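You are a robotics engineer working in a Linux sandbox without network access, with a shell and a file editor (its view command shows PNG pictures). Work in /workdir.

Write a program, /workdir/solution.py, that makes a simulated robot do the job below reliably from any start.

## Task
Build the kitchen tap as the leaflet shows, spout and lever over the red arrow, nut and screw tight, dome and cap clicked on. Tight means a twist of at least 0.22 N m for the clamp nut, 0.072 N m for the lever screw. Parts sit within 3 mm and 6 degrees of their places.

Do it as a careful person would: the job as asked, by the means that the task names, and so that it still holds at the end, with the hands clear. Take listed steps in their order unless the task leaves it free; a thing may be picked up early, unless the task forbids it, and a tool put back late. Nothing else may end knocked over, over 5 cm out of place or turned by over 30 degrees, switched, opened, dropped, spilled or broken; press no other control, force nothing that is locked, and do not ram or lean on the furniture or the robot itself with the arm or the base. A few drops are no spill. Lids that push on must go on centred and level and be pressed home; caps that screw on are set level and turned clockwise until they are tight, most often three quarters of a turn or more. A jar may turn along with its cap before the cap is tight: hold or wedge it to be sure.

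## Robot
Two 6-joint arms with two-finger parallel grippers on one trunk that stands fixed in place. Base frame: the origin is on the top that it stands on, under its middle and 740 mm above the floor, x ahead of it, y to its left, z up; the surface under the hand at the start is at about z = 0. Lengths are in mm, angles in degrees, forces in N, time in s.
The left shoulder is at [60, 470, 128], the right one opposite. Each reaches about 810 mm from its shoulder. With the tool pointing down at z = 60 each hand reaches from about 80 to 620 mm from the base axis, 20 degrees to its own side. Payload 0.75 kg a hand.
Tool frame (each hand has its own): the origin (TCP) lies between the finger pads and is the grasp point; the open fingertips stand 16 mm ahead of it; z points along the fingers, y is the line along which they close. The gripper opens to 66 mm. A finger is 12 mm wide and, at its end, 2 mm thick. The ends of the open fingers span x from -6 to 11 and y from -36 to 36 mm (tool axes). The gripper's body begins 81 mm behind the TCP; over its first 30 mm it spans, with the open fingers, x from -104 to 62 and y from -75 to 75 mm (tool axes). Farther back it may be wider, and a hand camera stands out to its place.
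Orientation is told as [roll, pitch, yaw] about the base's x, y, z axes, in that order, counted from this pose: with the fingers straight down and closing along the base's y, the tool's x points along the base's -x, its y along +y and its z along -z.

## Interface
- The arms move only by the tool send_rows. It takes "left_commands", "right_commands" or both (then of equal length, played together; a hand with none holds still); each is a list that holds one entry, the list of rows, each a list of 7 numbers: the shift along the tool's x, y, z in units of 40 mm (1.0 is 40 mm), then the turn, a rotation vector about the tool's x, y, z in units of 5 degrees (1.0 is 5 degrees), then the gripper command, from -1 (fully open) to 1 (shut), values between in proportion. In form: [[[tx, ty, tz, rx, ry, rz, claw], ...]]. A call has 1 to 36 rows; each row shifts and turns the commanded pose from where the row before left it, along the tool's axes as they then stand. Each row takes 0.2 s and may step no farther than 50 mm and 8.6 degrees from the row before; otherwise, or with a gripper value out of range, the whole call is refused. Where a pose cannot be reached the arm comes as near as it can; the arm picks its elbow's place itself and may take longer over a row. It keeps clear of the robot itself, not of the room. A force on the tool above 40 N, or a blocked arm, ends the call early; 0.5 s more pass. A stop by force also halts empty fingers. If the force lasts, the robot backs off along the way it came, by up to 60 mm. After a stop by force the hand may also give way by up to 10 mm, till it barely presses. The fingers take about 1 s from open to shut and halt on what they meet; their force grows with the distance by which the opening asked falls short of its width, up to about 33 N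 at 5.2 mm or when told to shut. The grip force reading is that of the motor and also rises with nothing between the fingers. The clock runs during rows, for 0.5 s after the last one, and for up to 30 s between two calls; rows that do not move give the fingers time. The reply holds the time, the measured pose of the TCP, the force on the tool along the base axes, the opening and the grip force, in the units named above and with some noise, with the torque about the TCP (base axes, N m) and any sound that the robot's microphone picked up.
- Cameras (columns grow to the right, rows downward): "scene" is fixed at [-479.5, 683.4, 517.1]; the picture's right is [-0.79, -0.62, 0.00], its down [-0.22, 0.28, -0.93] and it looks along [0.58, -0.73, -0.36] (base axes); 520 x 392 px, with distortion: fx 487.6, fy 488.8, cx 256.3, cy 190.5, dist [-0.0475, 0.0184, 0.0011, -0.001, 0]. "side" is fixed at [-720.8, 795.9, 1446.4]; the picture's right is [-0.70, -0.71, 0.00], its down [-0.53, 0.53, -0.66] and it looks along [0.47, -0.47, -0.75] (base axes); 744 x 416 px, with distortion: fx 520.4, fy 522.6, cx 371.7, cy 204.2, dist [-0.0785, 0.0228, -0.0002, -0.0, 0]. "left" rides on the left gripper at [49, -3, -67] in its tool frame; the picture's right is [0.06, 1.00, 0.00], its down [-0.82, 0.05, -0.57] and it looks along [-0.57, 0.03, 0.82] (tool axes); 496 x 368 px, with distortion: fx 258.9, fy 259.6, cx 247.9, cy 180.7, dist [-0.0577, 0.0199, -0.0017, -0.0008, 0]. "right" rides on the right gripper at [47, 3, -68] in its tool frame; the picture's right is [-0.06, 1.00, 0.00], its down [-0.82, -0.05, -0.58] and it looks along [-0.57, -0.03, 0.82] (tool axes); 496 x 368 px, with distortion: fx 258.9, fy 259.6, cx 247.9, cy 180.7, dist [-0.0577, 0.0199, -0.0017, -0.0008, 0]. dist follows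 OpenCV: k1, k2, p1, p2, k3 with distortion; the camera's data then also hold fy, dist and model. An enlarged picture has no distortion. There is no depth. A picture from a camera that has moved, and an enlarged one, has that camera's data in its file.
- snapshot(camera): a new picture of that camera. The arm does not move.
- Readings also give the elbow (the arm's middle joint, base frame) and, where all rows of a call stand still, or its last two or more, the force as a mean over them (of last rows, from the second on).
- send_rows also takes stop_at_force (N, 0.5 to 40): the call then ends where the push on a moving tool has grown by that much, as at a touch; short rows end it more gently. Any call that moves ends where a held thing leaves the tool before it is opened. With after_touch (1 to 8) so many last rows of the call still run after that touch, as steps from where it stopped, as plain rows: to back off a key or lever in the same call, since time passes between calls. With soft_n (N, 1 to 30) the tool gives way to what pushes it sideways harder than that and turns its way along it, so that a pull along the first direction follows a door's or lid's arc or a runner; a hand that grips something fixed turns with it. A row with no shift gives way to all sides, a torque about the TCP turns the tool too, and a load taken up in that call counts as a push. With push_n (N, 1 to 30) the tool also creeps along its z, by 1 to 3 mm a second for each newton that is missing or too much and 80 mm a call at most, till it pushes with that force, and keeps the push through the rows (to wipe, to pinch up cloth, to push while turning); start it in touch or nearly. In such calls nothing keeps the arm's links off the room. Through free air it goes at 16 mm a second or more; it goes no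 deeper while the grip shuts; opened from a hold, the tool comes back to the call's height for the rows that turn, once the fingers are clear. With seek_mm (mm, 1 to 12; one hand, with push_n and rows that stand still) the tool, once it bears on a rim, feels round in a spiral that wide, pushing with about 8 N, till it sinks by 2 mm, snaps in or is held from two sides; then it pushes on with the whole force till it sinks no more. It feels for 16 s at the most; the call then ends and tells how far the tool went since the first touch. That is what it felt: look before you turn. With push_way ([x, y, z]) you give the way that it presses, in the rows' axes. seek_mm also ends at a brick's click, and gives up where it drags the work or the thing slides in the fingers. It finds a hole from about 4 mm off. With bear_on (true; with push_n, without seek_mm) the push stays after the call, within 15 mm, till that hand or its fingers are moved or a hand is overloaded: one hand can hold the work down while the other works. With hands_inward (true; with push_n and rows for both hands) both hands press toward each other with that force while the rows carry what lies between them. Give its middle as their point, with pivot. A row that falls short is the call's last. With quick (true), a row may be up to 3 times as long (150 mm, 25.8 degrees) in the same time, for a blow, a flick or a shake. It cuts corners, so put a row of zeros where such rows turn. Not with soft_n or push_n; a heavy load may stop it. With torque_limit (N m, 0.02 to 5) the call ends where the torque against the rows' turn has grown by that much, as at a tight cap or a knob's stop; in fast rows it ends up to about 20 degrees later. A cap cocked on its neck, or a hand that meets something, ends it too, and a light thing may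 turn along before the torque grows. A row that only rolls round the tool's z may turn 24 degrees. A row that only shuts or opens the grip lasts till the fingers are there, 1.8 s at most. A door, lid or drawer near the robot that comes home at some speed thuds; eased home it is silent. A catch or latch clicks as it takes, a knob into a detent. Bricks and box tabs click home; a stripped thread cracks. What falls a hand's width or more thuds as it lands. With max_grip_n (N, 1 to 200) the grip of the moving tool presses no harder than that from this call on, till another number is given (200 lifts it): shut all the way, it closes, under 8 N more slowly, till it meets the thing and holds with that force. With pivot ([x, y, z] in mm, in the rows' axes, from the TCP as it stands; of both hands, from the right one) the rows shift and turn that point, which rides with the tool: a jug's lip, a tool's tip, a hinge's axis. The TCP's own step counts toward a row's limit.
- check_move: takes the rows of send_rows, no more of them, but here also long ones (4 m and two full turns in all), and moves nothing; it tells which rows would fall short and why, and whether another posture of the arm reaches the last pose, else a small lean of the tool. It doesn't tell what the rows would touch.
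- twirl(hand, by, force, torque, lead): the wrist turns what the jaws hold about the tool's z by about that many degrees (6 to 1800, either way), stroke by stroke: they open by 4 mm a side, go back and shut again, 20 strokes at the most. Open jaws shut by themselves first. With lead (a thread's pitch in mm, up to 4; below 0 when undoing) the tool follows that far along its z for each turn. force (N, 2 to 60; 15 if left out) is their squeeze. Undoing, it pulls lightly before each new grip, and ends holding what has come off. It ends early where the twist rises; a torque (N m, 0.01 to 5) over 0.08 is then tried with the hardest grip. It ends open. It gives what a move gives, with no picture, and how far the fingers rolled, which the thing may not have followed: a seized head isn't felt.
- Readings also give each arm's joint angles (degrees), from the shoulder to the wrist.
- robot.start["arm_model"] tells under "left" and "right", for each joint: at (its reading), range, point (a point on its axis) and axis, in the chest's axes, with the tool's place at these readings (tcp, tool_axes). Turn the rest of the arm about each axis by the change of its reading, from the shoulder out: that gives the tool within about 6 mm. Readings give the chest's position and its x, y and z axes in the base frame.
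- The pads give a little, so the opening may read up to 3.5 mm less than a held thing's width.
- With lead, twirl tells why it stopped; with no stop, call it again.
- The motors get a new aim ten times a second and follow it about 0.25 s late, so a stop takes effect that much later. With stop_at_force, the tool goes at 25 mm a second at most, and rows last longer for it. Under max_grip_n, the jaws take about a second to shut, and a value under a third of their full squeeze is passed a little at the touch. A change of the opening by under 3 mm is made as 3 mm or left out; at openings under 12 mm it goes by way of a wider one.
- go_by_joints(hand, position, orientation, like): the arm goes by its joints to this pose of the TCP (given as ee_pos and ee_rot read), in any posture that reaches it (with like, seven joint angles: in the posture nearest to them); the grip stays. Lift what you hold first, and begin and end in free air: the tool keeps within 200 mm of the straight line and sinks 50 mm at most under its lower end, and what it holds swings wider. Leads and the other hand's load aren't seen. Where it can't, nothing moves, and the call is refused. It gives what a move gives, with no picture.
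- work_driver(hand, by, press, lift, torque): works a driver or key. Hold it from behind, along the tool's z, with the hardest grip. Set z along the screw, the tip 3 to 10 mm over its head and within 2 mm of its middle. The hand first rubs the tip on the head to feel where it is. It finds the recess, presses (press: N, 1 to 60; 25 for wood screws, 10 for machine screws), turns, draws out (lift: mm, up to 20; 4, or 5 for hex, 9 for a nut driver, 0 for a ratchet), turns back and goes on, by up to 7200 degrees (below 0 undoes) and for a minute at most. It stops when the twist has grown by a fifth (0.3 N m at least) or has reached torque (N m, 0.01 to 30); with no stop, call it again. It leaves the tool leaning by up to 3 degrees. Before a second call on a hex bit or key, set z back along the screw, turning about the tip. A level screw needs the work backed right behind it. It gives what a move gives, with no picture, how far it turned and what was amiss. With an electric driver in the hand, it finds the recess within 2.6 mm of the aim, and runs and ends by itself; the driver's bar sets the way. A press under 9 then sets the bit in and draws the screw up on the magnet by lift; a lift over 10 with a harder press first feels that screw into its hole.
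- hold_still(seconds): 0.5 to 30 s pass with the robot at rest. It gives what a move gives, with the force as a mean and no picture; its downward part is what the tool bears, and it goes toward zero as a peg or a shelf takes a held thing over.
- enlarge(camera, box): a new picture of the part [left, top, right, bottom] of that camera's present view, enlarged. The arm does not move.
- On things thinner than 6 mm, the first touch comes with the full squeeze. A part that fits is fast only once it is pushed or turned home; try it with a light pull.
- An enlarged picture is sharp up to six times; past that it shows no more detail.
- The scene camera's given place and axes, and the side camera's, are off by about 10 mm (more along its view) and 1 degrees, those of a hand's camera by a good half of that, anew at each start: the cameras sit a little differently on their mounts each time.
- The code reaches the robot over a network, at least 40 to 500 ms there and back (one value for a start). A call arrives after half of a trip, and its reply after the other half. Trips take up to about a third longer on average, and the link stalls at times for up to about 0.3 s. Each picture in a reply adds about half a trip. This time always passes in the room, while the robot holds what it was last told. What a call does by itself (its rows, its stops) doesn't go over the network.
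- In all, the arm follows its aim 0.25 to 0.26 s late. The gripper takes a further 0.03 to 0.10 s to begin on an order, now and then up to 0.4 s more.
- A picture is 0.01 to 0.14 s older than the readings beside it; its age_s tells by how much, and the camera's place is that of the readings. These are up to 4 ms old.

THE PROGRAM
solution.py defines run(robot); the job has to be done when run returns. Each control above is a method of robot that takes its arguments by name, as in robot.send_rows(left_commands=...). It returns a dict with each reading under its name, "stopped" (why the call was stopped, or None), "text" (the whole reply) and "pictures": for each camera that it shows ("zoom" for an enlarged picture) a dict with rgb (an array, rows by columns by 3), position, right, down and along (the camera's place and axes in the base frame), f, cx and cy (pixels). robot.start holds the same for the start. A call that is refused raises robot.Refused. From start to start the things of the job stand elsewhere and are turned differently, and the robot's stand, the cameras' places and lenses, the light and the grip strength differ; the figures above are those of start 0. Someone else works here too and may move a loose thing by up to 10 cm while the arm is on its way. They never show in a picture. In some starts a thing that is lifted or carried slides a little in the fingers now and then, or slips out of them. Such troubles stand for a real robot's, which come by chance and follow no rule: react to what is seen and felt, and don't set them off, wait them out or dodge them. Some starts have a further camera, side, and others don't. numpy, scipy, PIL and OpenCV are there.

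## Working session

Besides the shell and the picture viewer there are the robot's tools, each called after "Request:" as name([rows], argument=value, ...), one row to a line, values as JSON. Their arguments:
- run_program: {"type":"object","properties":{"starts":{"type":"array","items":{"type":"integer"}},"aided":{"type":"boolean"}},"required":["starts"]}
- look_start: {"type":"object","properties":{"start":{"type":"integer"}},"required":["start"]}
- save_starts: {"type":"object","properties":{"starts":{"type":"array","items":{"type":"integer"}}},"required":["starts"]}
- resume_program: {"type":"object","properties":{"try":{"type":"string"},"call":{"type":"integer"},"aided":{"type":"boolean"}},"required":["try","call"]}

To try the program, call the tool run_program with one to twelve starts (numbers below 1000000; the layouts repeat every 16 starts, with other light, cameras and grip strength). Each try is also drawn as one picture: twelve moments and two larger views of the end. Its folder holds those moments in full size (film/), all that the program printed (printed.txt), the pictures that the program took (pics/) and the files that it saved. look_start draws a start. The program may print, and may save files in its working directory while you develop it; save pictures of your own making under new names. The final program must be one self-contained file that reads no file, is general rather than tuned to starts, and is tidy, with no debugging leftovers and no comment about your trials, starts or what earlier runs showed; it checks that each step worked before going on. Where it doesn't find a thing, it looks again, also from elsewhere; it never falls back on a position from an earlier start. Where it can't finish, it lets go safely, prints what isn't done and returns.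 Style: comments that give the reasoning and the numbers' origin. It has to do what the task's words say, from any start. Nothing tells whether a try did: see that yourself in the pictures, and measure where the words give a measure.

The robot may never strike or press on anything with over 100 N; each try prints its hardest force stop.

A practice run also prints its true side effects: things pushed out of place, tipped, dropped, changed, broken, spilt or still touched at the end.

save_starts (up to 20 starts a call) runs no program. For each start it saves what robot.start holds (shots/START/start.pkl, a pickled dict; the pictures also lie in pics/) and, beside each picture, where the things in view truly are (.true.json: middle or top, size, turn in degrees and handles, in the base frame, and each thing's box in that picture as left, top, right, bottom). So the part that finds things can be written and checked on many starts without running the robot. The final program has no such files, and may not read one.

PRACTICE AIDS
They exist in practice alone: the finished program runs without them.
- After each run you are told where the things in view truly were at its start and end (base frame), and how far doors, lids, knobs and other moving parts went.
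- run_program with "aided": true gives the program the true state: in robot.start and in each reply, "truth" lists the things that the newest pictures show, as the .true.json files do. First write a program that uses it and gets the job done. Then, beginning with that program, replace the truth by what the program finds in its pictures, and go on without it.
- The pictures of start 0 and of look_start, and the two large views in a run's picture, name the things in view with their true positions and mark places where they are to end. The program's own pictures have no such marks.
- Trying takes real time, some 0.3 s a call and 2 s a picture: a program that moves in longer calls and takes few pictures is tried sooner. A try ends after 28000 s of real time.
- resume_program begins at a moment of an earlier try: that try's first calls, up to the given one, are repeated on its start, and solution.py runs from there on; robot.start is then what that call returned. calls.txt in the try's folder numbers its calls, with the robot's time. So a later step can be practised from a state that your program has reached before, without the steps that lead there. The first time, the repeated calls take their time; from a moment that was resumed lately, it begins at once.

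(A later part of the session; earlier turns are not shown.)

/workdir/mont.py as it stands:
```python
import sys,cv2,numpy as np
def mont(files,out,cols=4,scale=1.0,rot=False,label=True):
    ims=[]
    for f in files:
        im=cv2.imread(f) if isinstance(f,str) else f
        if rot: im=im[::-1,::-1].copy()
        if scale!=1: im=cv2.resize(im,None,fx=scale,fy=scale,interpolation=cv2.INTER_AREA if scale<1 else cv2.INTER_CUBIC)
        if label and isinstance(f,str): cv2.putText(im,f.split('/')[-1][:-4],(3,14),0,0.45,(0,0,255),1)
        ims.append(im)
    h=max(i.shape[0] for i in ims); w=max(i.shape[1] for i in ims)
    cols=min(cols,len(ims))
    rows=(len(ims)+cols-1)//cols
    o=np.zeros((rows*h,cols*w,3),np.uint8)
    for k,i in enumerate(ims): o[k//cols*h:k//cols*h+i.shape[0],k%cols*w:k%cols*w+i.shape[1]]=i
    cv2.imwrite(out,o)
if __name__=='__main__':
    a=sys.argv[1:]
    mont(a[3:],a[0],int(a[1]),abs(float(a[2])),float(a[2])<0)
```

Request:
run_program(starts=[234,235,236,237,238,239,240,241,242,243])

```text
start 234: the program ran to its end; ended at 1554 s after 1265 calls; force stops 0; side effects: none; picture: runs/052_start234/film.png
truly, at the start (base frame, mm): base ring middle [82.0, 176.0, 5.0], turned -64.0 degrees; tap spout middle [417.0, 38.0, 28.0], turned 97.0 degrees; slip ring middle [215.0, 270.0, 15.0], turned -90.0 degrees; tap cartridge middle [302.0, -216.0, 33.0], turned 23.0 degrees; tap lever middle [49.0, -270.0, 7.0], turned -100.0 degrees; clamp nut middle [72.0, -114.0, 7.0], turned 96.0 degrees; dome cover middle [503.0, -299.0, 12.0], turned -162.0 degrees; lever screw middle [306.0, -267.0, 3.0], turned -47.0 degrees; lever cap middle [357.0, -112.0, 5.0], turned -165.0 degrees; cross screwdriver middle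 [409.0, -235.0, 106.0], turned 92.0 degrees; leaflet middle [606.0, 30.0, 133.0], turned -93.0 degrees
truly, at the end (base frame, mm): base ring middle [280.0, 10.0, 55.0], turned -161.0 degrees; tap spout middle [279.0, 94.0, 101.0], turned -89.0 degrees; slip ring middle [280.0, 11.0, 109.0], turned -45.0 degrees; tap cartridge middle [280.0, 9.0, 124.0], turned -91.0 degrees; tap lever middle [280.0, 44.0, 153.0], turned -91.0 degrees; clamp nut middle [280.0, 10.0, 122.0], turned -132.0 degrees; dome cover middle [280.0, 10.0, 124.0], turned 3.0 degrees; lever cap middle [280.0, 11.0, 167.0], turned -75.0 degrees; cross screwdriver middle [409.0, -235.0, 106.0], turned 92.0 degrees
On the way: the lever slipped out of the fingers (1x)
The tap is built; the clamp nut bore 0.327 N m and the screw bore 0.092 N m.

start 235: the program ran to its end; ended at 1342 s after 1072 calls; force stops 0; side effects: none; picture: runs/052_start235/film.png
truly, at the start (base frame, mm): base ring middle [137.0, 196.0, 5.0], turned 18.0 degrees; tap spout middle [280.0, 373.0, 43.0], turned -114.0 degrees; slip ring middle [165.0, 320.0, 15.0], turned -90.0 degrees; tap cartridge middle [328.0, 216.0, 33.0], turned -160.0 degrees; tap lever middle [94.0, -293.0, 7.0], turned 159.0 degrees; clamp nut middle [341.0, 22.0, 7.0], turned 124.0 degrees; dome cover middle [100.0, -11.0, 12.0], turned -22.0 degrees; lever screw middle [448.0, -108.0, 3.0], turned 2.0 degrees; lever cap middle [520.0, -71.0, 5.0], turned -133.0 degrees; cross screwdriver middle [359.0, -184.0, 106.0], turned 92.0 degrees; leaflet middle [531.0, 196.0, 133.0], turned -84.0 degrees
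truly, at the end (base frame, mm): base ring middle [230.0, 59.0, 55.0], turned -119.0 degrees; tap spout middle [228.0, 144.0, 101.0], turned -89.0 degrees; slip ring middle [230.0, 61.0, 109.0], turned -60.0 degrees; tap cartridge middle [230.0, 59.0, 124.0], turned -90.0 degrees; tap lever middle [230.0, 94.0, 153.0], turned -90.0 degrees; clamp nut middle [230.0, 60.0, 122.0], turned 78.0 degrees; dome cover middle [230.0, 60.0, 124.0], turned -48.0 degrees; lever screw middle [230.0, 60.0, 157.0], turned -159.0 degrees; lever cap middle [230.0, 61.0, 167.0], turned -154.0 degrees; cross screwdriver middle [359.0, -184.0, 106.0], turned 92.0 degrees; leaflet middle [531.0, 196.0, 133.0], turned -84.0 degrees
On the way: the spout has turned (1x); the lever has turned (1x)
The tap is built; the clamp nut bore 0.342 N m and the screw bore 0.103 N m.

start 236: the program ran to its end; ended at 1605 s after 1365 calls; force stops 0; side effects: none; picture: runs/052_start236/film.png
truly, at the start (base frame, mm): base ring middle [155.0, 192.0, 5.0], turned 0.0 degrees; tap spout middle [340.0, 263.0, 43.0], turned -90.0 degrees; slip ring middle [215.0, 270.0, 15.0], turned -90.0 degrees; tap cartridge middle [426.0, 117.0, 33.0], turned 22.0 degrees; tap lever middle [397.0, -16.0, 7.0], turned 29.0 degrees; clamp nut middle [366.0, -356.0, 7.0], turned -152.0 degrees; dome cover middle [217.0, -118.0, 12.0], turned 3.0 degrees; lever screw middle [195.0, -7.0, 3.0], turned 70.0 degrees; lever cap middle [345.0, -255.0, 5.0], turned -147.0 degrees; cross screwdriver middle [409.0, -235.0, 106.0], turned 92.0 degrees; leaflet middle [597.0, 130.0, 133.0], turned -83.0 degrees
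truly, at the end (base frame, mm): base ring middle [280.0, 9.0, 55.0], turned -103.0 degrees; tap spout middle [279.0, 94.0, 101.0], turned -90.0 degrees; slip ring middle [280.0, 11.0, 109.0], turned 118.0 degrees; tap cartridge middle [280.0, 9.0, 124.0], turned -94.0 degrees; tap lever middle [280.0, 43.0, 153.0], turned -89.0 degrees; clamp nut middle [280.0, 10.0, 122.0], turned -43.0 degrees; dome cover middle [280.0, 10.0, 124.0], turned 34.0 degrees; lever screw middle [280.0, 10.0, 157.0], turned -155.0 degrees; lever cap middle [280.0, 10.0, 167.0], turned 107.0 degrees; cross screwdriver middle [409.0, -235.0, 106.0], turned 92.0 degrees
On the way: the spout has turned (1x); the fingers slid off the screw (2x)
The tap is built; the clamp nut bore 0.338 N m and the screw bore 0.089 N m.

start 237: the program ran to its end; ended at 1743 s after 1149 calls; force stops 0; side effects: none; picture: runs/052_start237/film.png
truly, at the start (base frame, mm): base ring middle [297.0, 250.0, 5.0], turned 124.0 degrees; tap spout middle [400.0, 134.0, 28.0], turned 97.0 degrees; slip ring middle [215.0, 270.0, 15.0], turned -90.0 degrees; tap cartridge middle [483.0, -234.0, 33.0], turned 167.0 degrees; tap lever middle [298.0, -121.0, 9.0], turned 133.0 degrees; clamp nut middle [513.0, -104.0, 7.0], turned -47.0 degrees; dome cover middle [168.0, -186.0, 12.0], turned 150.0 degrees; lever cap middle [224.0, -369.0, 5.0], turned -132.0 degrees; cross screwdriver middle [409.0, -235.0, 106.0], turned 92.0 degrees; leaflet middle [580.0, 179.0, 133.0], turned -97.0 degrees
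truly, at the end (base frame, mm): base ring middle [280.0, 10.0, 55.0], turned -102.0 degrees; tap spout middle [280.0, 93.0, 102.0], turned -90.0 degrees; slip ring middle [279.0, 10.0, 109.0], turned 104.0 degrees; tap cartridge middle [280.0, 9.0, 124.0], turned -91.0 degrees; tap lever middle [280.0, 44.0, 153.0], turned -91.0 degrees; clamp nut middle [280.0, 10.0, 122.0], turned -132.0 degrees; dome cover middle [280.0, 10.0, 124.0], turned -147.0 degrees; lever cap middle [279.0, 10.0, 167.0], turned -102.0 degrees; cross screwdriver middle [409.0, -235.0, 106.0], turned 92.0 degrees; leaflet middle [580.0, 179.0, 133.0], turned -97.0 degrees
The tap is built; the clamp nut bore 0.336 N m and the screw bore 0.111 N m.

start 238: the program ran to its end; ended at 1850 s after 1225 calls; force stops 0; side effects: none; picture: runs/052_start238/film.png
truly, at the start (base frame, mm): base ring middle [154.0, 236.0, 5.0], turned -32.0 degrees; tap spout middle [400.0, 183.0, 28.0], turned 83.0 degrees; slip ring middle [215.0, 270.0, 15.0], turned -90.0 degrees; tap cartridge middle [166.0, -90.0, 33.0], turned 78.0 degrees; tap lever middle [317.0, -387.0, 7.0], turned 74.0 degrees; clamp nut middle [359.0, 25.0, 7.0], turned -128.0 degrees; dome cover middle [246.0, -144.0, 12.0], turned -114.0 degrees; lever cap middle [402.0, -53.0, 5.0], turned -5.0 degrees; cross screwdriver middle [409.0, -234.0, 106.0], turned 92.0 degrees; leaflet middle [604.0, 63.0, 133.0], turned -93.0 degrees
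truly, at the end (base frame, mm): base ring middle [280.0, 10.0, 55.0], turned -152.0 degrees; tap spout middle [280.0, 94.0, 101.0], turned -90.0 degrees; slip ring middle [280.0, 11.0, 109.0], turned -44.0 degrees; tap cartridge middle [280.0, 9.0, 124.0], turned -91.0 degrees; tap lever middle [280.0, 44.0, 153.0], turned -91.0 degrees; clamp nut middle [280.0, 10.0, 122.0], turned 167.0 degrees; dome cover middle [280.0, 10.0, 124.0], turned 1.0 degrees; lever cap middle [280.0, 11.0, 167.0], turned 12.0 degrees; cross screwdriver middle [409.0, -234.0, 106.0], turned 92.0 degrees
On the way: the clamp nut is not between the fingers (1x); the fingers slid off the screw (2x)
The tap is built; the clamp nut bore 0.321 N m and the screw bore 0.093 N m.

start 239: the program ran to its end; ended at 1535 s after 1176 calls; force stops 0; side effects: none; picture: runs/052_start239/film.png
truly, at the start (base frame, mm): base ring middle [379.0, 204.0, 5.0], turned 154.0 degrees; tap spout middle [63.0, 210.0, 28.0], turned -124.0 degrees; slip ring middle [215.0, 270.0, 15.0], turned -90.0 degrees; tap cartridge middle [476.0, -57.0, 33.0], turned 79.0 degrees; tap lever middle [452.0, -377.0, 7.0], turned 178.0 degrees; clamp nut middle [377.0, -58.0, 7.0], turned -143.0 degrees; dome cover middle [184.0, -150.0, 12.0], turned -42.0 degrees; lever screw middle [345.0, -210.0, 3.0], turned -63.0 degrees; lever cap middle [218.0, -428.0, 5.0], turned -45.0 degrees; cross screwdriver middle [409.0, -235.0, 106.0], turned 92.0 degrees; leaflet middle [611.0, 25.0, 133.0], turned -90.0 degrees
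truly, at the end (base frame, mm): base ring middle [280.0, 11.0, 55.0], turned -2.0 degrees; tap spout middle [280.0, 93.0, 102.0], turned -90.0 degrees; slip ring middle [280.0, 10.0, 109.0], turned -47.0 degrees; tap cartridge middle [280.0, 9.0, 124.0], turned -92.0 degrees; tap lever middle [279.0, 44.0, 153.0], turned -88.0 degrees; clamp nut middle [280.0, 10.0, 122.0], turned -103.0 degrees; dome cover middle [280.0, 10.0, 124.0], turned 91.0 degrees; lever screw middle [280.0, 10.0, 157.0], turned 25.0 degrees; lever cap middle [280.0, 10.0, 167.0], turned 24.0 degrees; cross screwdriver middle [409.0, -235.0, 106.0], turned 92.0 degrees
On the way: the cartridge is not between the fingers (1x)
The tap is built; the clamp nut bore 0.321 N m and the screw bore 0.108 N m.

start 240: the program ran to its end; ended at 1492 s after 1260 calls; force stops 0; side effects: none; picture: runs/052_start240/film.png
truly, at the start (base frame, mm): base ring middle [141.0, 1.0, 5.0], turned -170.0 degrees; tap spout middle [290.0, 313.0, 43.0], turned -90.0 degrees; slip ring middle [165.0, 322.0, 15.0], turned -89.0 degrees; tap cartridge middle [228.0, -172.0, 33.0], turned -131.0 degrees; tap lever middle [315.0, -24.0, 7.0], turned -67.0 degrees; clamp nut middle [339.0, 98.0, 7.0], turned 77.0 degrees; dome cover middle [39.0, -275.0, 12.0], turned 120.0 degrees; lever cap middle [241.0, -255.0, 5.0], turned 145.0 degrees; cross screwdriver middle [359.0, -184.0, 106.0], turned 92.0 degrees; leaflet middle [508.0, 70.0, 133.0], turned -84.0 degrees
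truly, at the end (base frame, mm): base ring middle [230.0, 60.0, 55.0], turned 117.0 degrees; tap spout middle [228.0, 144.0, 101.0], turned -89.0 degrees; slip ring middle [230.0, 61.0, 109.0], turned -67.0 degrees; tap cartridge middle [230.0, 59.0, 124.0], turned -92.0 degrees; tap lever middle [231.0, 94.0, 153.0], turned -91.0 degrees; clamp nut middle [230.0, 60.0, 122.0], turned 18.0 degrees; dome cover middle [230.0, 60.0, 124.0], turned -2.0 degrees; lever cap middle [230.0, 60.0, 167.0], turned 160.0 degrees; cross screwdriver middle [359.0, -184.0, 106.0], turned 92.0 degrees
On the way: the spout has turned (1x)
The tap is built; the clamp nut bore 0.387 N m and the screw bore 0.117 N m.

start 241: the program ran to its end; ended at 1328 s after 1166 calls; force stops 0; side effects: none; picture: runs/052_start241/film.png
truly, at the start (base frame, mm): base ring middle [449.0, 60.0, 5.0], turned -21.0 degrees; tap spout middle [414.0, 252.0, 28.0], turned 42.0 degrees; slip ring middle [265.0, 320.0, 15.0], turned -90.0 degrees; tap cartridge middle [244.0, -265.0, 33.0], turned 59.0 degrees; tap lever middle [430.0, -75.0, 7.0], turned 36.0 degrees; clamp nut middle [355.0, -299.0, 7.0], turned -101.0 degrees; dome cover middle [86.0, -201.0, 12.0], turned 132.0 degrees; lever cap middle [319.0, -86.0, 5.0], turned -43.0 degrees; cross screwdriver middle [459.0, -185.0, 106.0], turned 92.0 degrees; leaflet middle [651.0, 108.0, 133.0], turned -91.0 degrees
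truly, at the end (base frame, mm): base ring middle [329.0, 60.0, 55.0], turned -117.0 degrees; tap spout middle [329.0, 144.0, 101.0], turned -89.0 degrees; slip ring middle [330.0, 61.0, 109.0], turned -56.0 degrees; tap cartridge middle [330.0, 59.0, 124.0], turned -94.0 degrees; tap lever middle [331.0, 94.0, 153.0], turned -90.0 degrees; clamp nut middle [330.0, 60.0, 122.0], turned -103.0 degrees; dome cover middle [330.0, 60.0, 124.0], turned 150.0 degrees; lever cap middle [330.0, 60.0, 167.0], turned -50.0 degrees; cross screwdriver middle [459.0, -185.0, 106.0], turned 92.0 degrees
The tap is built; the clamp nut bore 0.391 N m and the screw bore 0.097 N m.

start 242: the program ran to its end; ended at 4948 s after 3386 calls; force stops 1, the hardest at 40 N; side effects: none; picture: runs/052_start242/film.png
truly, at the start (base frame, mm): base ring middle [159.0, 105.0, 5.0], turned 6.0 degrees; tap spout middle [444.0, 126.0, 28.0], turned -96.0 degrees; slip ring middle [265.0, 320.0, 15.0], turned -90.0 degrees; tap cartridge middle [409.0, -65.0, 33.0], turned 70.0 degrees; tap lever middle [295.0, -122.0, 7.0], turned 66.0 degrees; clamp nut middle [383.0, -225.0, 7.0], turned 61.0 degrees; dome cover middle [211.0, -181.0, 12.0], turned -175.0 degrees; lever screw middle [300.0, 176.0, 4.0], turned 25.0 degrees; lever cap middle [455.0, -282.0, 5.0], turned 128.0 degrees; cross screwdriver middle [459.0, -185.0, 106.0], turned 92.0 degrees; leaflet middle [625.0, 129.0, 133.0], turned -84.0 degrees
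truly, at the end (base frame, mm): base ring middle [329.0, 60.0, 55.0], turned 90.0 degrees; tap spout middle [329.0, 143.0, 102.0], turned -89.0 degrees; slip ring middle [330.0, 60.0, 109.0], turned -46.0 degrees; tap cartridge middle [329.0, 58.0, 124.0], turned -85.0 degrees; tap lever middle [327.0, 93.0, 151.0], turned -85.0 degrees; clamp nut middle [330.0, 60.0, 122.0], turned -99.0 degrees; dome cover middle [330.0, 60.0, 124.0], turned 60.0 degrees; lever screw middle [54.0, 359.0, 3.0], turned -116.0 degrees; lever cap middle [455.0, -282.0, 5.0], turned 128.0 degrees; cross screwdriver middle [459.0, -185.0, 106.0], turned 92.0 degrees
On the way: the fingers slid off the screw (3x); the screw is not between the fingers (1x); the screw is not in the lever (1x); the screw is nowhere to be seen (8x); the screw is not where it was (1x); stopped in row 1 (left hand): the force on the tool passed its limit at 40 N (the readings are from after the stop) (1x)
Not done: the screw is nowhere to be seen; the screw is not fitted; the cap is not fitted

start 243: the program ran to its end; ended at 1943 s after 1173 calls; force stops 0; side effects: none; picture: runs/052_start243/film.png
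truly, at the start (base frame, mm): base ring middle [215.0, -121.0, 5.0], turned -74.0 degrees; tap spout middle [373.0, 119.0, 28.0], turned 158.0 degrees; slip ring middle [215.0, 270.0, 15.0], turned -90.0 degrees; tap cartridge middle [496.0, -186.0, 33.0], turned -129.0 degrees; tap lever middle [361.0, -100.0, 7.0], turned -176.0 degrees; clamp nut middle [261.0, -264.0, 7.0], turned -49.0 degrees; dome cover middle [160.0, -267.0, 12.0], turned 29.0 degrees; lever screw middle [459.0, -76.0, 3.0], turned -22.0 degrees; lever cap middle [173.0, -32.0, 5.0], turned -104.0 degrees; cross screwdriver middle [409.0, -234.0, 106.0], turned 92.0 degrees; leaflet middle [606.0, 102.0, 133.0], turned -91.0 degrees
truly, at the end (base frame, mm): base ring middle [279.0, 10.0, 55.0], turned 121.0 degrees; tap spout middle [279.0, 94.0, 101.0], turned -90.0 degrees; slip ring middle [280.0, 11.0, 109.0], turned -150.0 degrees; tap cartridge middle [280.0, 9.0, 124.0], turned -90.0 degrees; tap lever middle [280.0, 44.0, 153.0], turned -90.0 degrees; clamp nut middle [280.0, 10.0, 122.0], turned 34.0 degrees; dome cover middle [280.0, 10.0, 124.0], turned 39.0 degrees; lever screw middle [280.0, 10.0, 157.0], turned -177.0 degrees; lever cap middle [280.0, 11.0, 167.0], turned -9.0 degrees; cross screwdriver middle [409.0, -234.0, 106.0], turned 92.0 degrees
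On the way: the cartridge is not where it was (1x); the fingers slid off the screw (1x)
The tap is built; the clamp nut bore 0.347 N m and the screw bore 0.109 N m.
```

```bash
cd /workdir; cd runs/052_start242; ls; grep -v -E "send_rows$|enlarge$" calls.txt | head -60 | cut -c1-160; ls film; ls pics | wc -l
```

```text
calls.txt
film
film.png
pics
printed.txt
solution.py
1 0.9 s go_by_joints
3 4.3 s go_by_joints
35 35.3 s go_by_joints
87 94.3 s go_by_joints
113 157.9 s go_by_joints
126 196.6 s go_by_joints
130 204.6 s go_by_joints
142 234.5 s go_by_joints
342 522.9 s go_by_joints
367 565.3 s go_by_joints
431 650.9 s go_by_joints
459 698.3 s go_by_joints
609 913.3 s go_by_joints
644 961.2 s go_by_joints
695 1032.2 s go_by_joints
724 1073.0 s go_by_joints
1015 1468.3 s go_by_joints
1021 1481.1 s go_by_joints
1035 1497.6 s go_by_joints
1069 1565.1 s go_by_joints
1083 1581.8 s go_by_joints
1102 1613.1 s go_by_joints
1108 1624.3 s go_by_joints
1114 1640.1 s go_by_joints
1150 1678.2 s go_by_joints
1181 1706.3 s go_by_joints
1186 1716.0 s go_by_joints
1188 1722.2 s go_by_joints
1194 1736.3 s go_by_joints
1204 1763.9 s go_by_joints
1236 1793.0 s go_by_joints
1268 1824.0 s go_by_joints
1282 1851.5 s go_by_joints
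1288 1862.8 s go_by_joints
1305 1893.0 s go_by_joints
1315 1909.1 s go_by_joints
1351 1959.6 s go_by_joints
1379 2014.2 s go_by_joints
1397 2040.3 s go_by_joints
1416 2072.2 s go_by_joints
1426 2087.6 s go_by_joints
1432 2102.7 s go_by_joints
1464 2133.3 s go_by_joints
1496 2166.9 s go_by_joints
1502 2180.2 s go_by_joints
1508 2195.2 s go_by_joints
1514 2203.5 s go_by_joints
1520 2219.9 s go_by_joints
1552 2248.9 s go_by_joints
1593 2304.0 s go_by_joints
1618 2349.8 s go_by_joints
1628 2366.2 s go_by_joints
1636 2381.0 s go_by_joints
1642 2397.0 s go_by_joints
1668 2439.9 s go_by_joints
1686 2464.2 s go_by_joints
1692 2477.2 s go_by_joints
1698 2492.3 s go_by_joints
1716 2513.2 s go_by_joints
1730 2532.3 s go_by_joints
00_0s.png
01_71s.png
02_233s.png
03_453s.png
04_854s.png
05_1166s.png
06_1777s.png
07_2439s.png
08_3005s.png
09_3509s.png
10_4315s.png
11_4948s.png
3396
```

View /workdir/runs/052_start242/film.png

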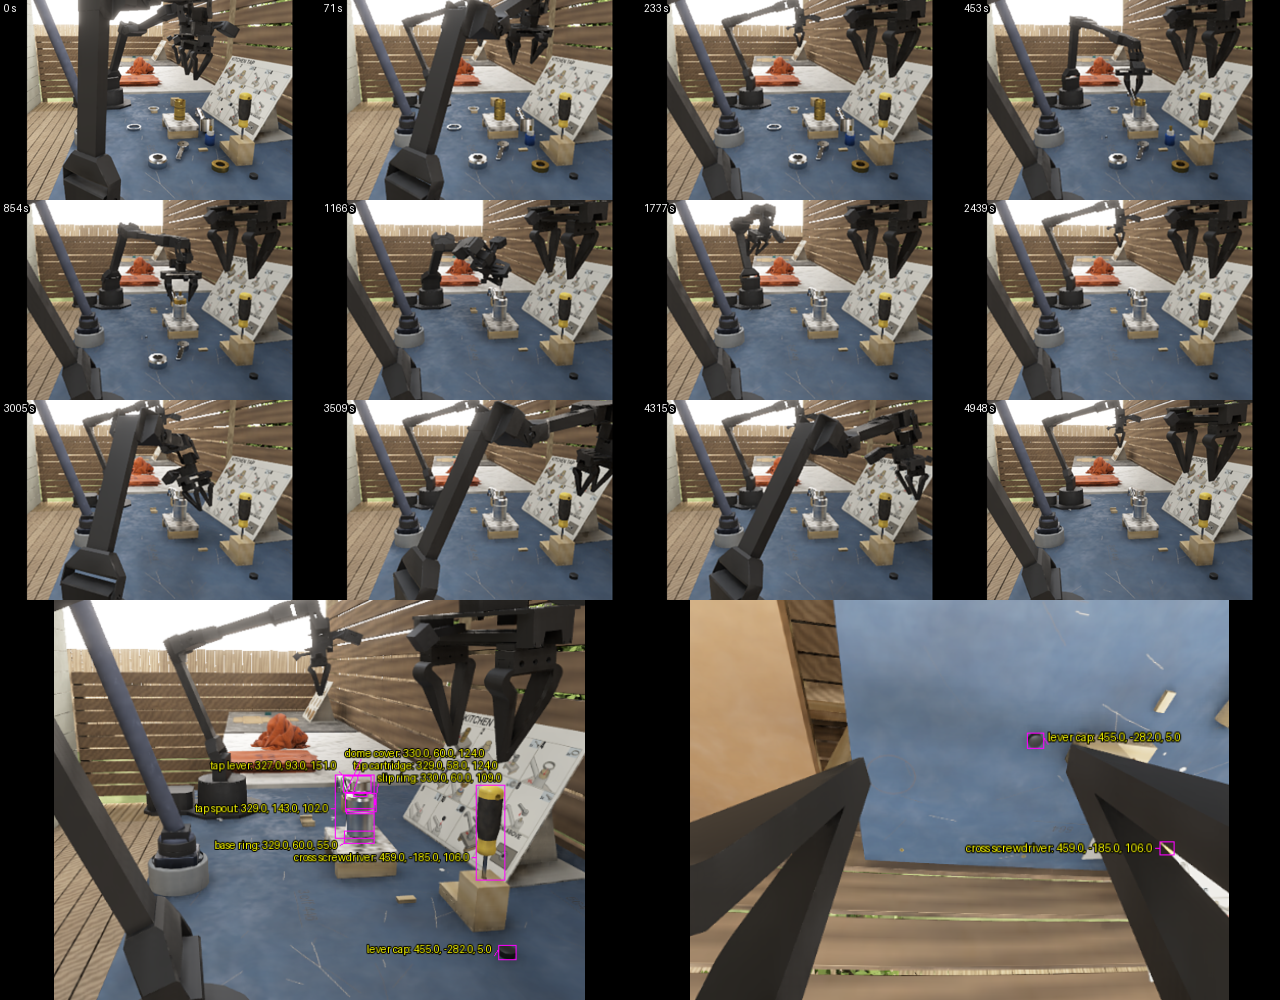

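```bash
cd /workdir && awk '$2>1070 && $2<1490' runs/052_start242/calls.txt | awk '{printf "%s%s ", ($4=="enlarge"?"\n[E"$1"]":""), $2}' | cut -c1-1500; echo; python3 - <<'E'
import glob,os,cv2,sys
sys.path.insert(0,'dev')
run='runs/052_start242'
calls=[l.split() for l in open(run+'/calls.txt')]
en=[(int(c[0]),float(c[1])) for c in calls if c[-1]=='enlarge']
files=sorted([f for f in glob.glob(run+'/pics/*.png') if not os.path.basename(f).startswith('000')],key=lambda f:int(os.path.basename(f).split('_')[0]))
print(len(en),len(files))
from ol import mont
ims=[]
for (n,t),f in zip(en,files):
    if 1125<t<1480:
        im=cv2.resize(cv2.imread(f),(496,368)); cv2.putText(im,f'{n} t{t}',(3,16),0,.6,(0,0,255)); ims.append(im)
print(len(ims)); mont(ims[:12],'v/a.png',4,0.8)
E
```

```text
1072.0 1073.0 1078.6 
[E726]1078.9 1081.4 1082.6 1083.6 1084.6 1085.7 1086.7 1088.5 1090.3 
[E735]1090.6 1099.1 1101.7 
[E738]1102.0 1103.9 
[E740]1104.2 1105.4 1106.4 1107.5 1108.5 1109.5 1110.5 1111.5 1112.5 1113.5 1114.6 1115.6 1116.6 1117.6 1118.6 1121.1 1123.1 1126.0 
[E758]1126.3 1131.3 
[E760]1131.6 1134.0 1135.2 1136.2 1137.4 1138.5 1139.5 1140.5 1141.5 1142.5 1143.5 1144.8 1145.8 1146.8 1148.6 1150.4 
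[E776]1150.7 1159.2 1161.2 
[E779]1161.5 1163.3 1164.3 
[E782]1164.6 
[E783]1165.1 1166.5 1167.5 1168.5 1169.5 1170.5 1171.5 1172.6 1173.6 1174.6 1175.6 1176.7 1177.7 1178.8 1179.8 1180.8 1181.8 1182.8 1183.8 1184.9 1186.3 1189.4 
[E805]1189.7 1191.3 1192.3 1193.3 
[E809]1193.6 
[E810]1194.1 1195.3 1196.3 1197.3 1198.3 1199.4 1200.4 1201.4 1202.4 1203.4 1204.5 1205.5 1206.5 1207.5 1208.5 1209.5 1210.5 1211.5 1212.6 1213.6 1214.6 1215.6 1216.6 1217.6 1218.6 1219.7 1220.7 1223.1 1224.5 1229.3 1230.9 1232.0 1233.0 1234.0 1235.0 1236.1 1237.1 1238.1 1239.1 1240.1 1242.1 1247.1 1248.8 1252.8 1253.8 1254.8 1255.8 1256.8 1257.8 1258.9 1259.9 1261.9 1267.7 1269.3 1273.3 1274.3 1275.4 1276.4 1277.4 1278.4 1279.4 1280.5 1281.5 1282.5 1283.7 1285.3 1286.3 1287.8 1289.2 1290.6 1291.8 1292.9 1293.9 1295.0 1296.0 1297.1 1298.1 1299.2 1300.2 1301.2 1302.4 1303.4 1304.4 1305.4 1306.5 1307.5 1308.5 1310.5 1312.3 1313.5 1314.5 1316.0 1317.6 1318.8 1319.8 1320.8 1321.8 1322.9 1323.9 1324.9 1326.1 1327.1 1328.1 1329.2 1330.2 1331.2 1332.2 1333.2 1334.2 1336.2 1338.1 1339.3 1340.3 1341.7 1343.3 1344.5 1345.6 1346.6 1347.6 1348.6 1349.8 1350.8 1352.0 1353.1 1354.1 1355.1 1356.1 1357.1 1358.1 1359.2 1360.2 1361.2 1363.2 1365.0 1366.2 1367.2 1368.7 1370.2 1371.6 1372.6 1373.7 1374.7 1375.8 1376.8 1377.8 1378.8 1380.0 1381.2 1382.2 1383.3 1384.3 1385.3 1386.3 1387.3 1389.3 1390.3 1391.9 1394.4 1400.0 1402.0 1403.3 1404.3 1405.3 1406.3 1407.3 1408.3 1409.3 1410.4 1411.4 1412.4 1413.4 1414.4 1415.4 1416.4 1417.5 1418.5 1419.5 1420.5 1421.5 1422.5 1423.5 1424.8 1426.8 1428.0 1429.6 1432.4 1436.0 
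[E997]1436.3 
[E998]1436.7 
[E999]1437.2 
[E1000]1437.7 
[E1001]1438.1 1441.7 
[E1003]1442.0 1444.2 
[E1005]1444.5 1449.0 
[E1007]1449.3 1451.2 
[E1009]1451.5 1457.1 
[E1011]1457.4 1459.8 
[E1013]1460.0 1467.2 1468.3 1472.8 
[E1017]1473.1 1475.2 
[E1019]1475.5 1480.0 1481.1 1485.7 
[E1023]1486.0 
[E1024]1486.5 
[E1025]1486.9 
[E1026]1487.4 
[E1027]1487.8 

1694 1694
22
```

View /workdir/v/a.png

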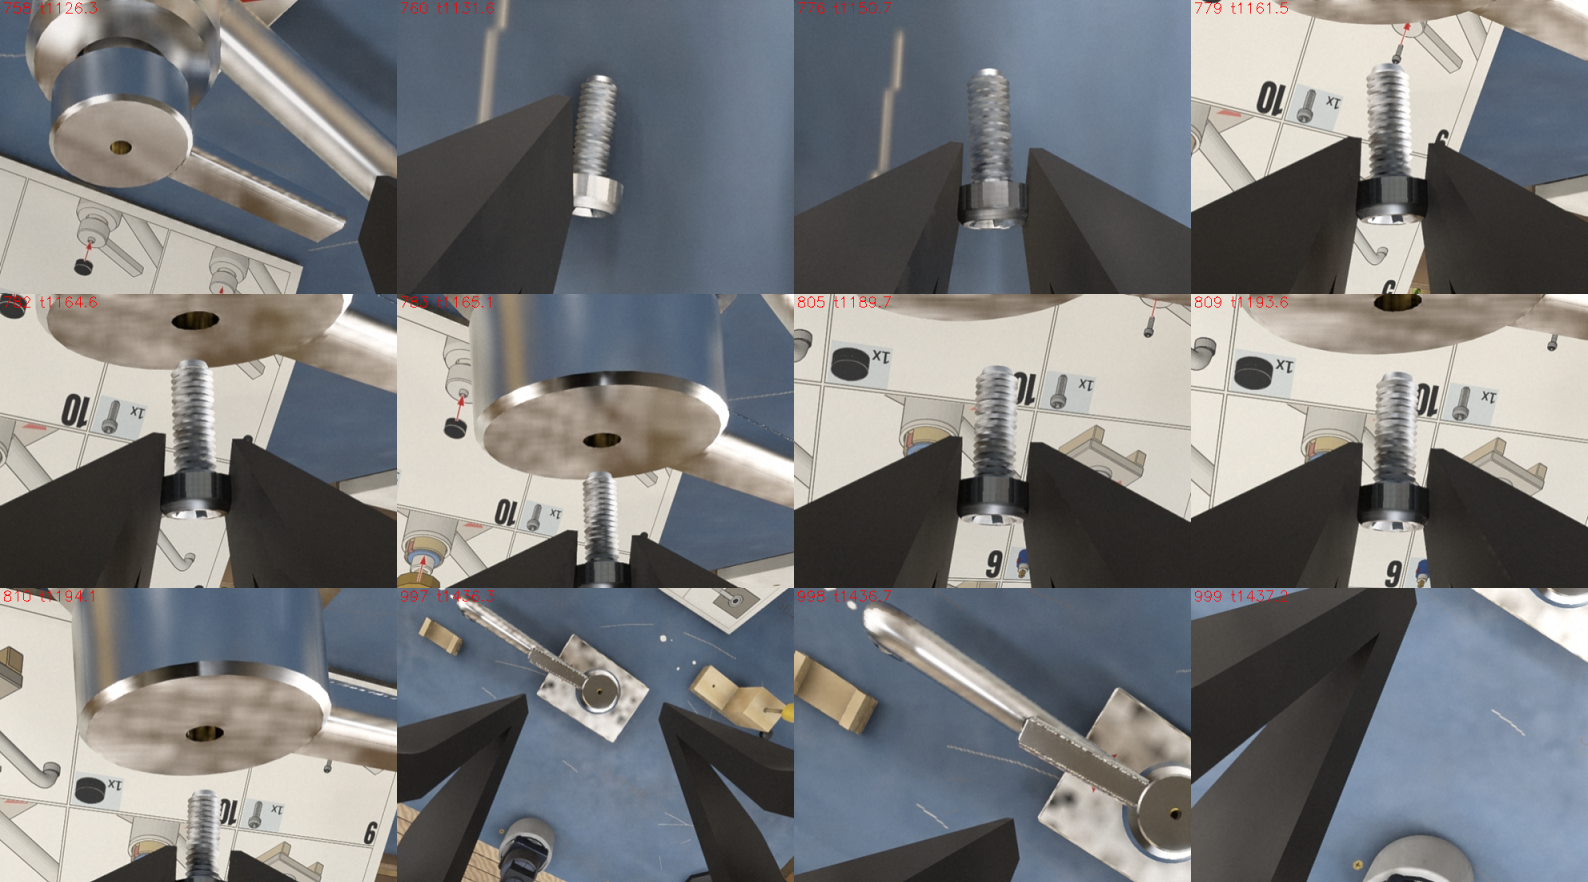

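```bash
cd /workdir && md5sum solution.py dev/clean_v3.py.txt && wc -l solution.py src/*.py && ls -d */ && ls runs 2>/dev/null | tail -15
```

```text
f6d060f3c6ef8806207ca09e8487b78d  solution.py
f6d060f3c6ef8806207ca09e8487b78d  dev/clean_v3.py.txt
  2460 solution.py
    25 src/00_head.py
    89 src/10_geometry.py
    65 src/20_chain.py
   281 src/30_arm.py
   221 src/40_vision.py
    66 src/45_shapes.py
   214 src/46_parts.py
   118 src/50_calib.py
   100 src/60_room.py
   149 src/70_cell.py
   148 src/72_bench.py
   316 src/75_survey.py
   292 src/80_handling.py
   376 src/90_job.py
  4920 total
dev/
pics/
runs/
shots/
src/
start0/
v/
049_start231
049_start232
049_start233
050_start232
051_start230
052_start234
052_start235
052_start236
052_start237
052_start238
052_start239
052_start240
052_start241
052_start242
052_start243
```

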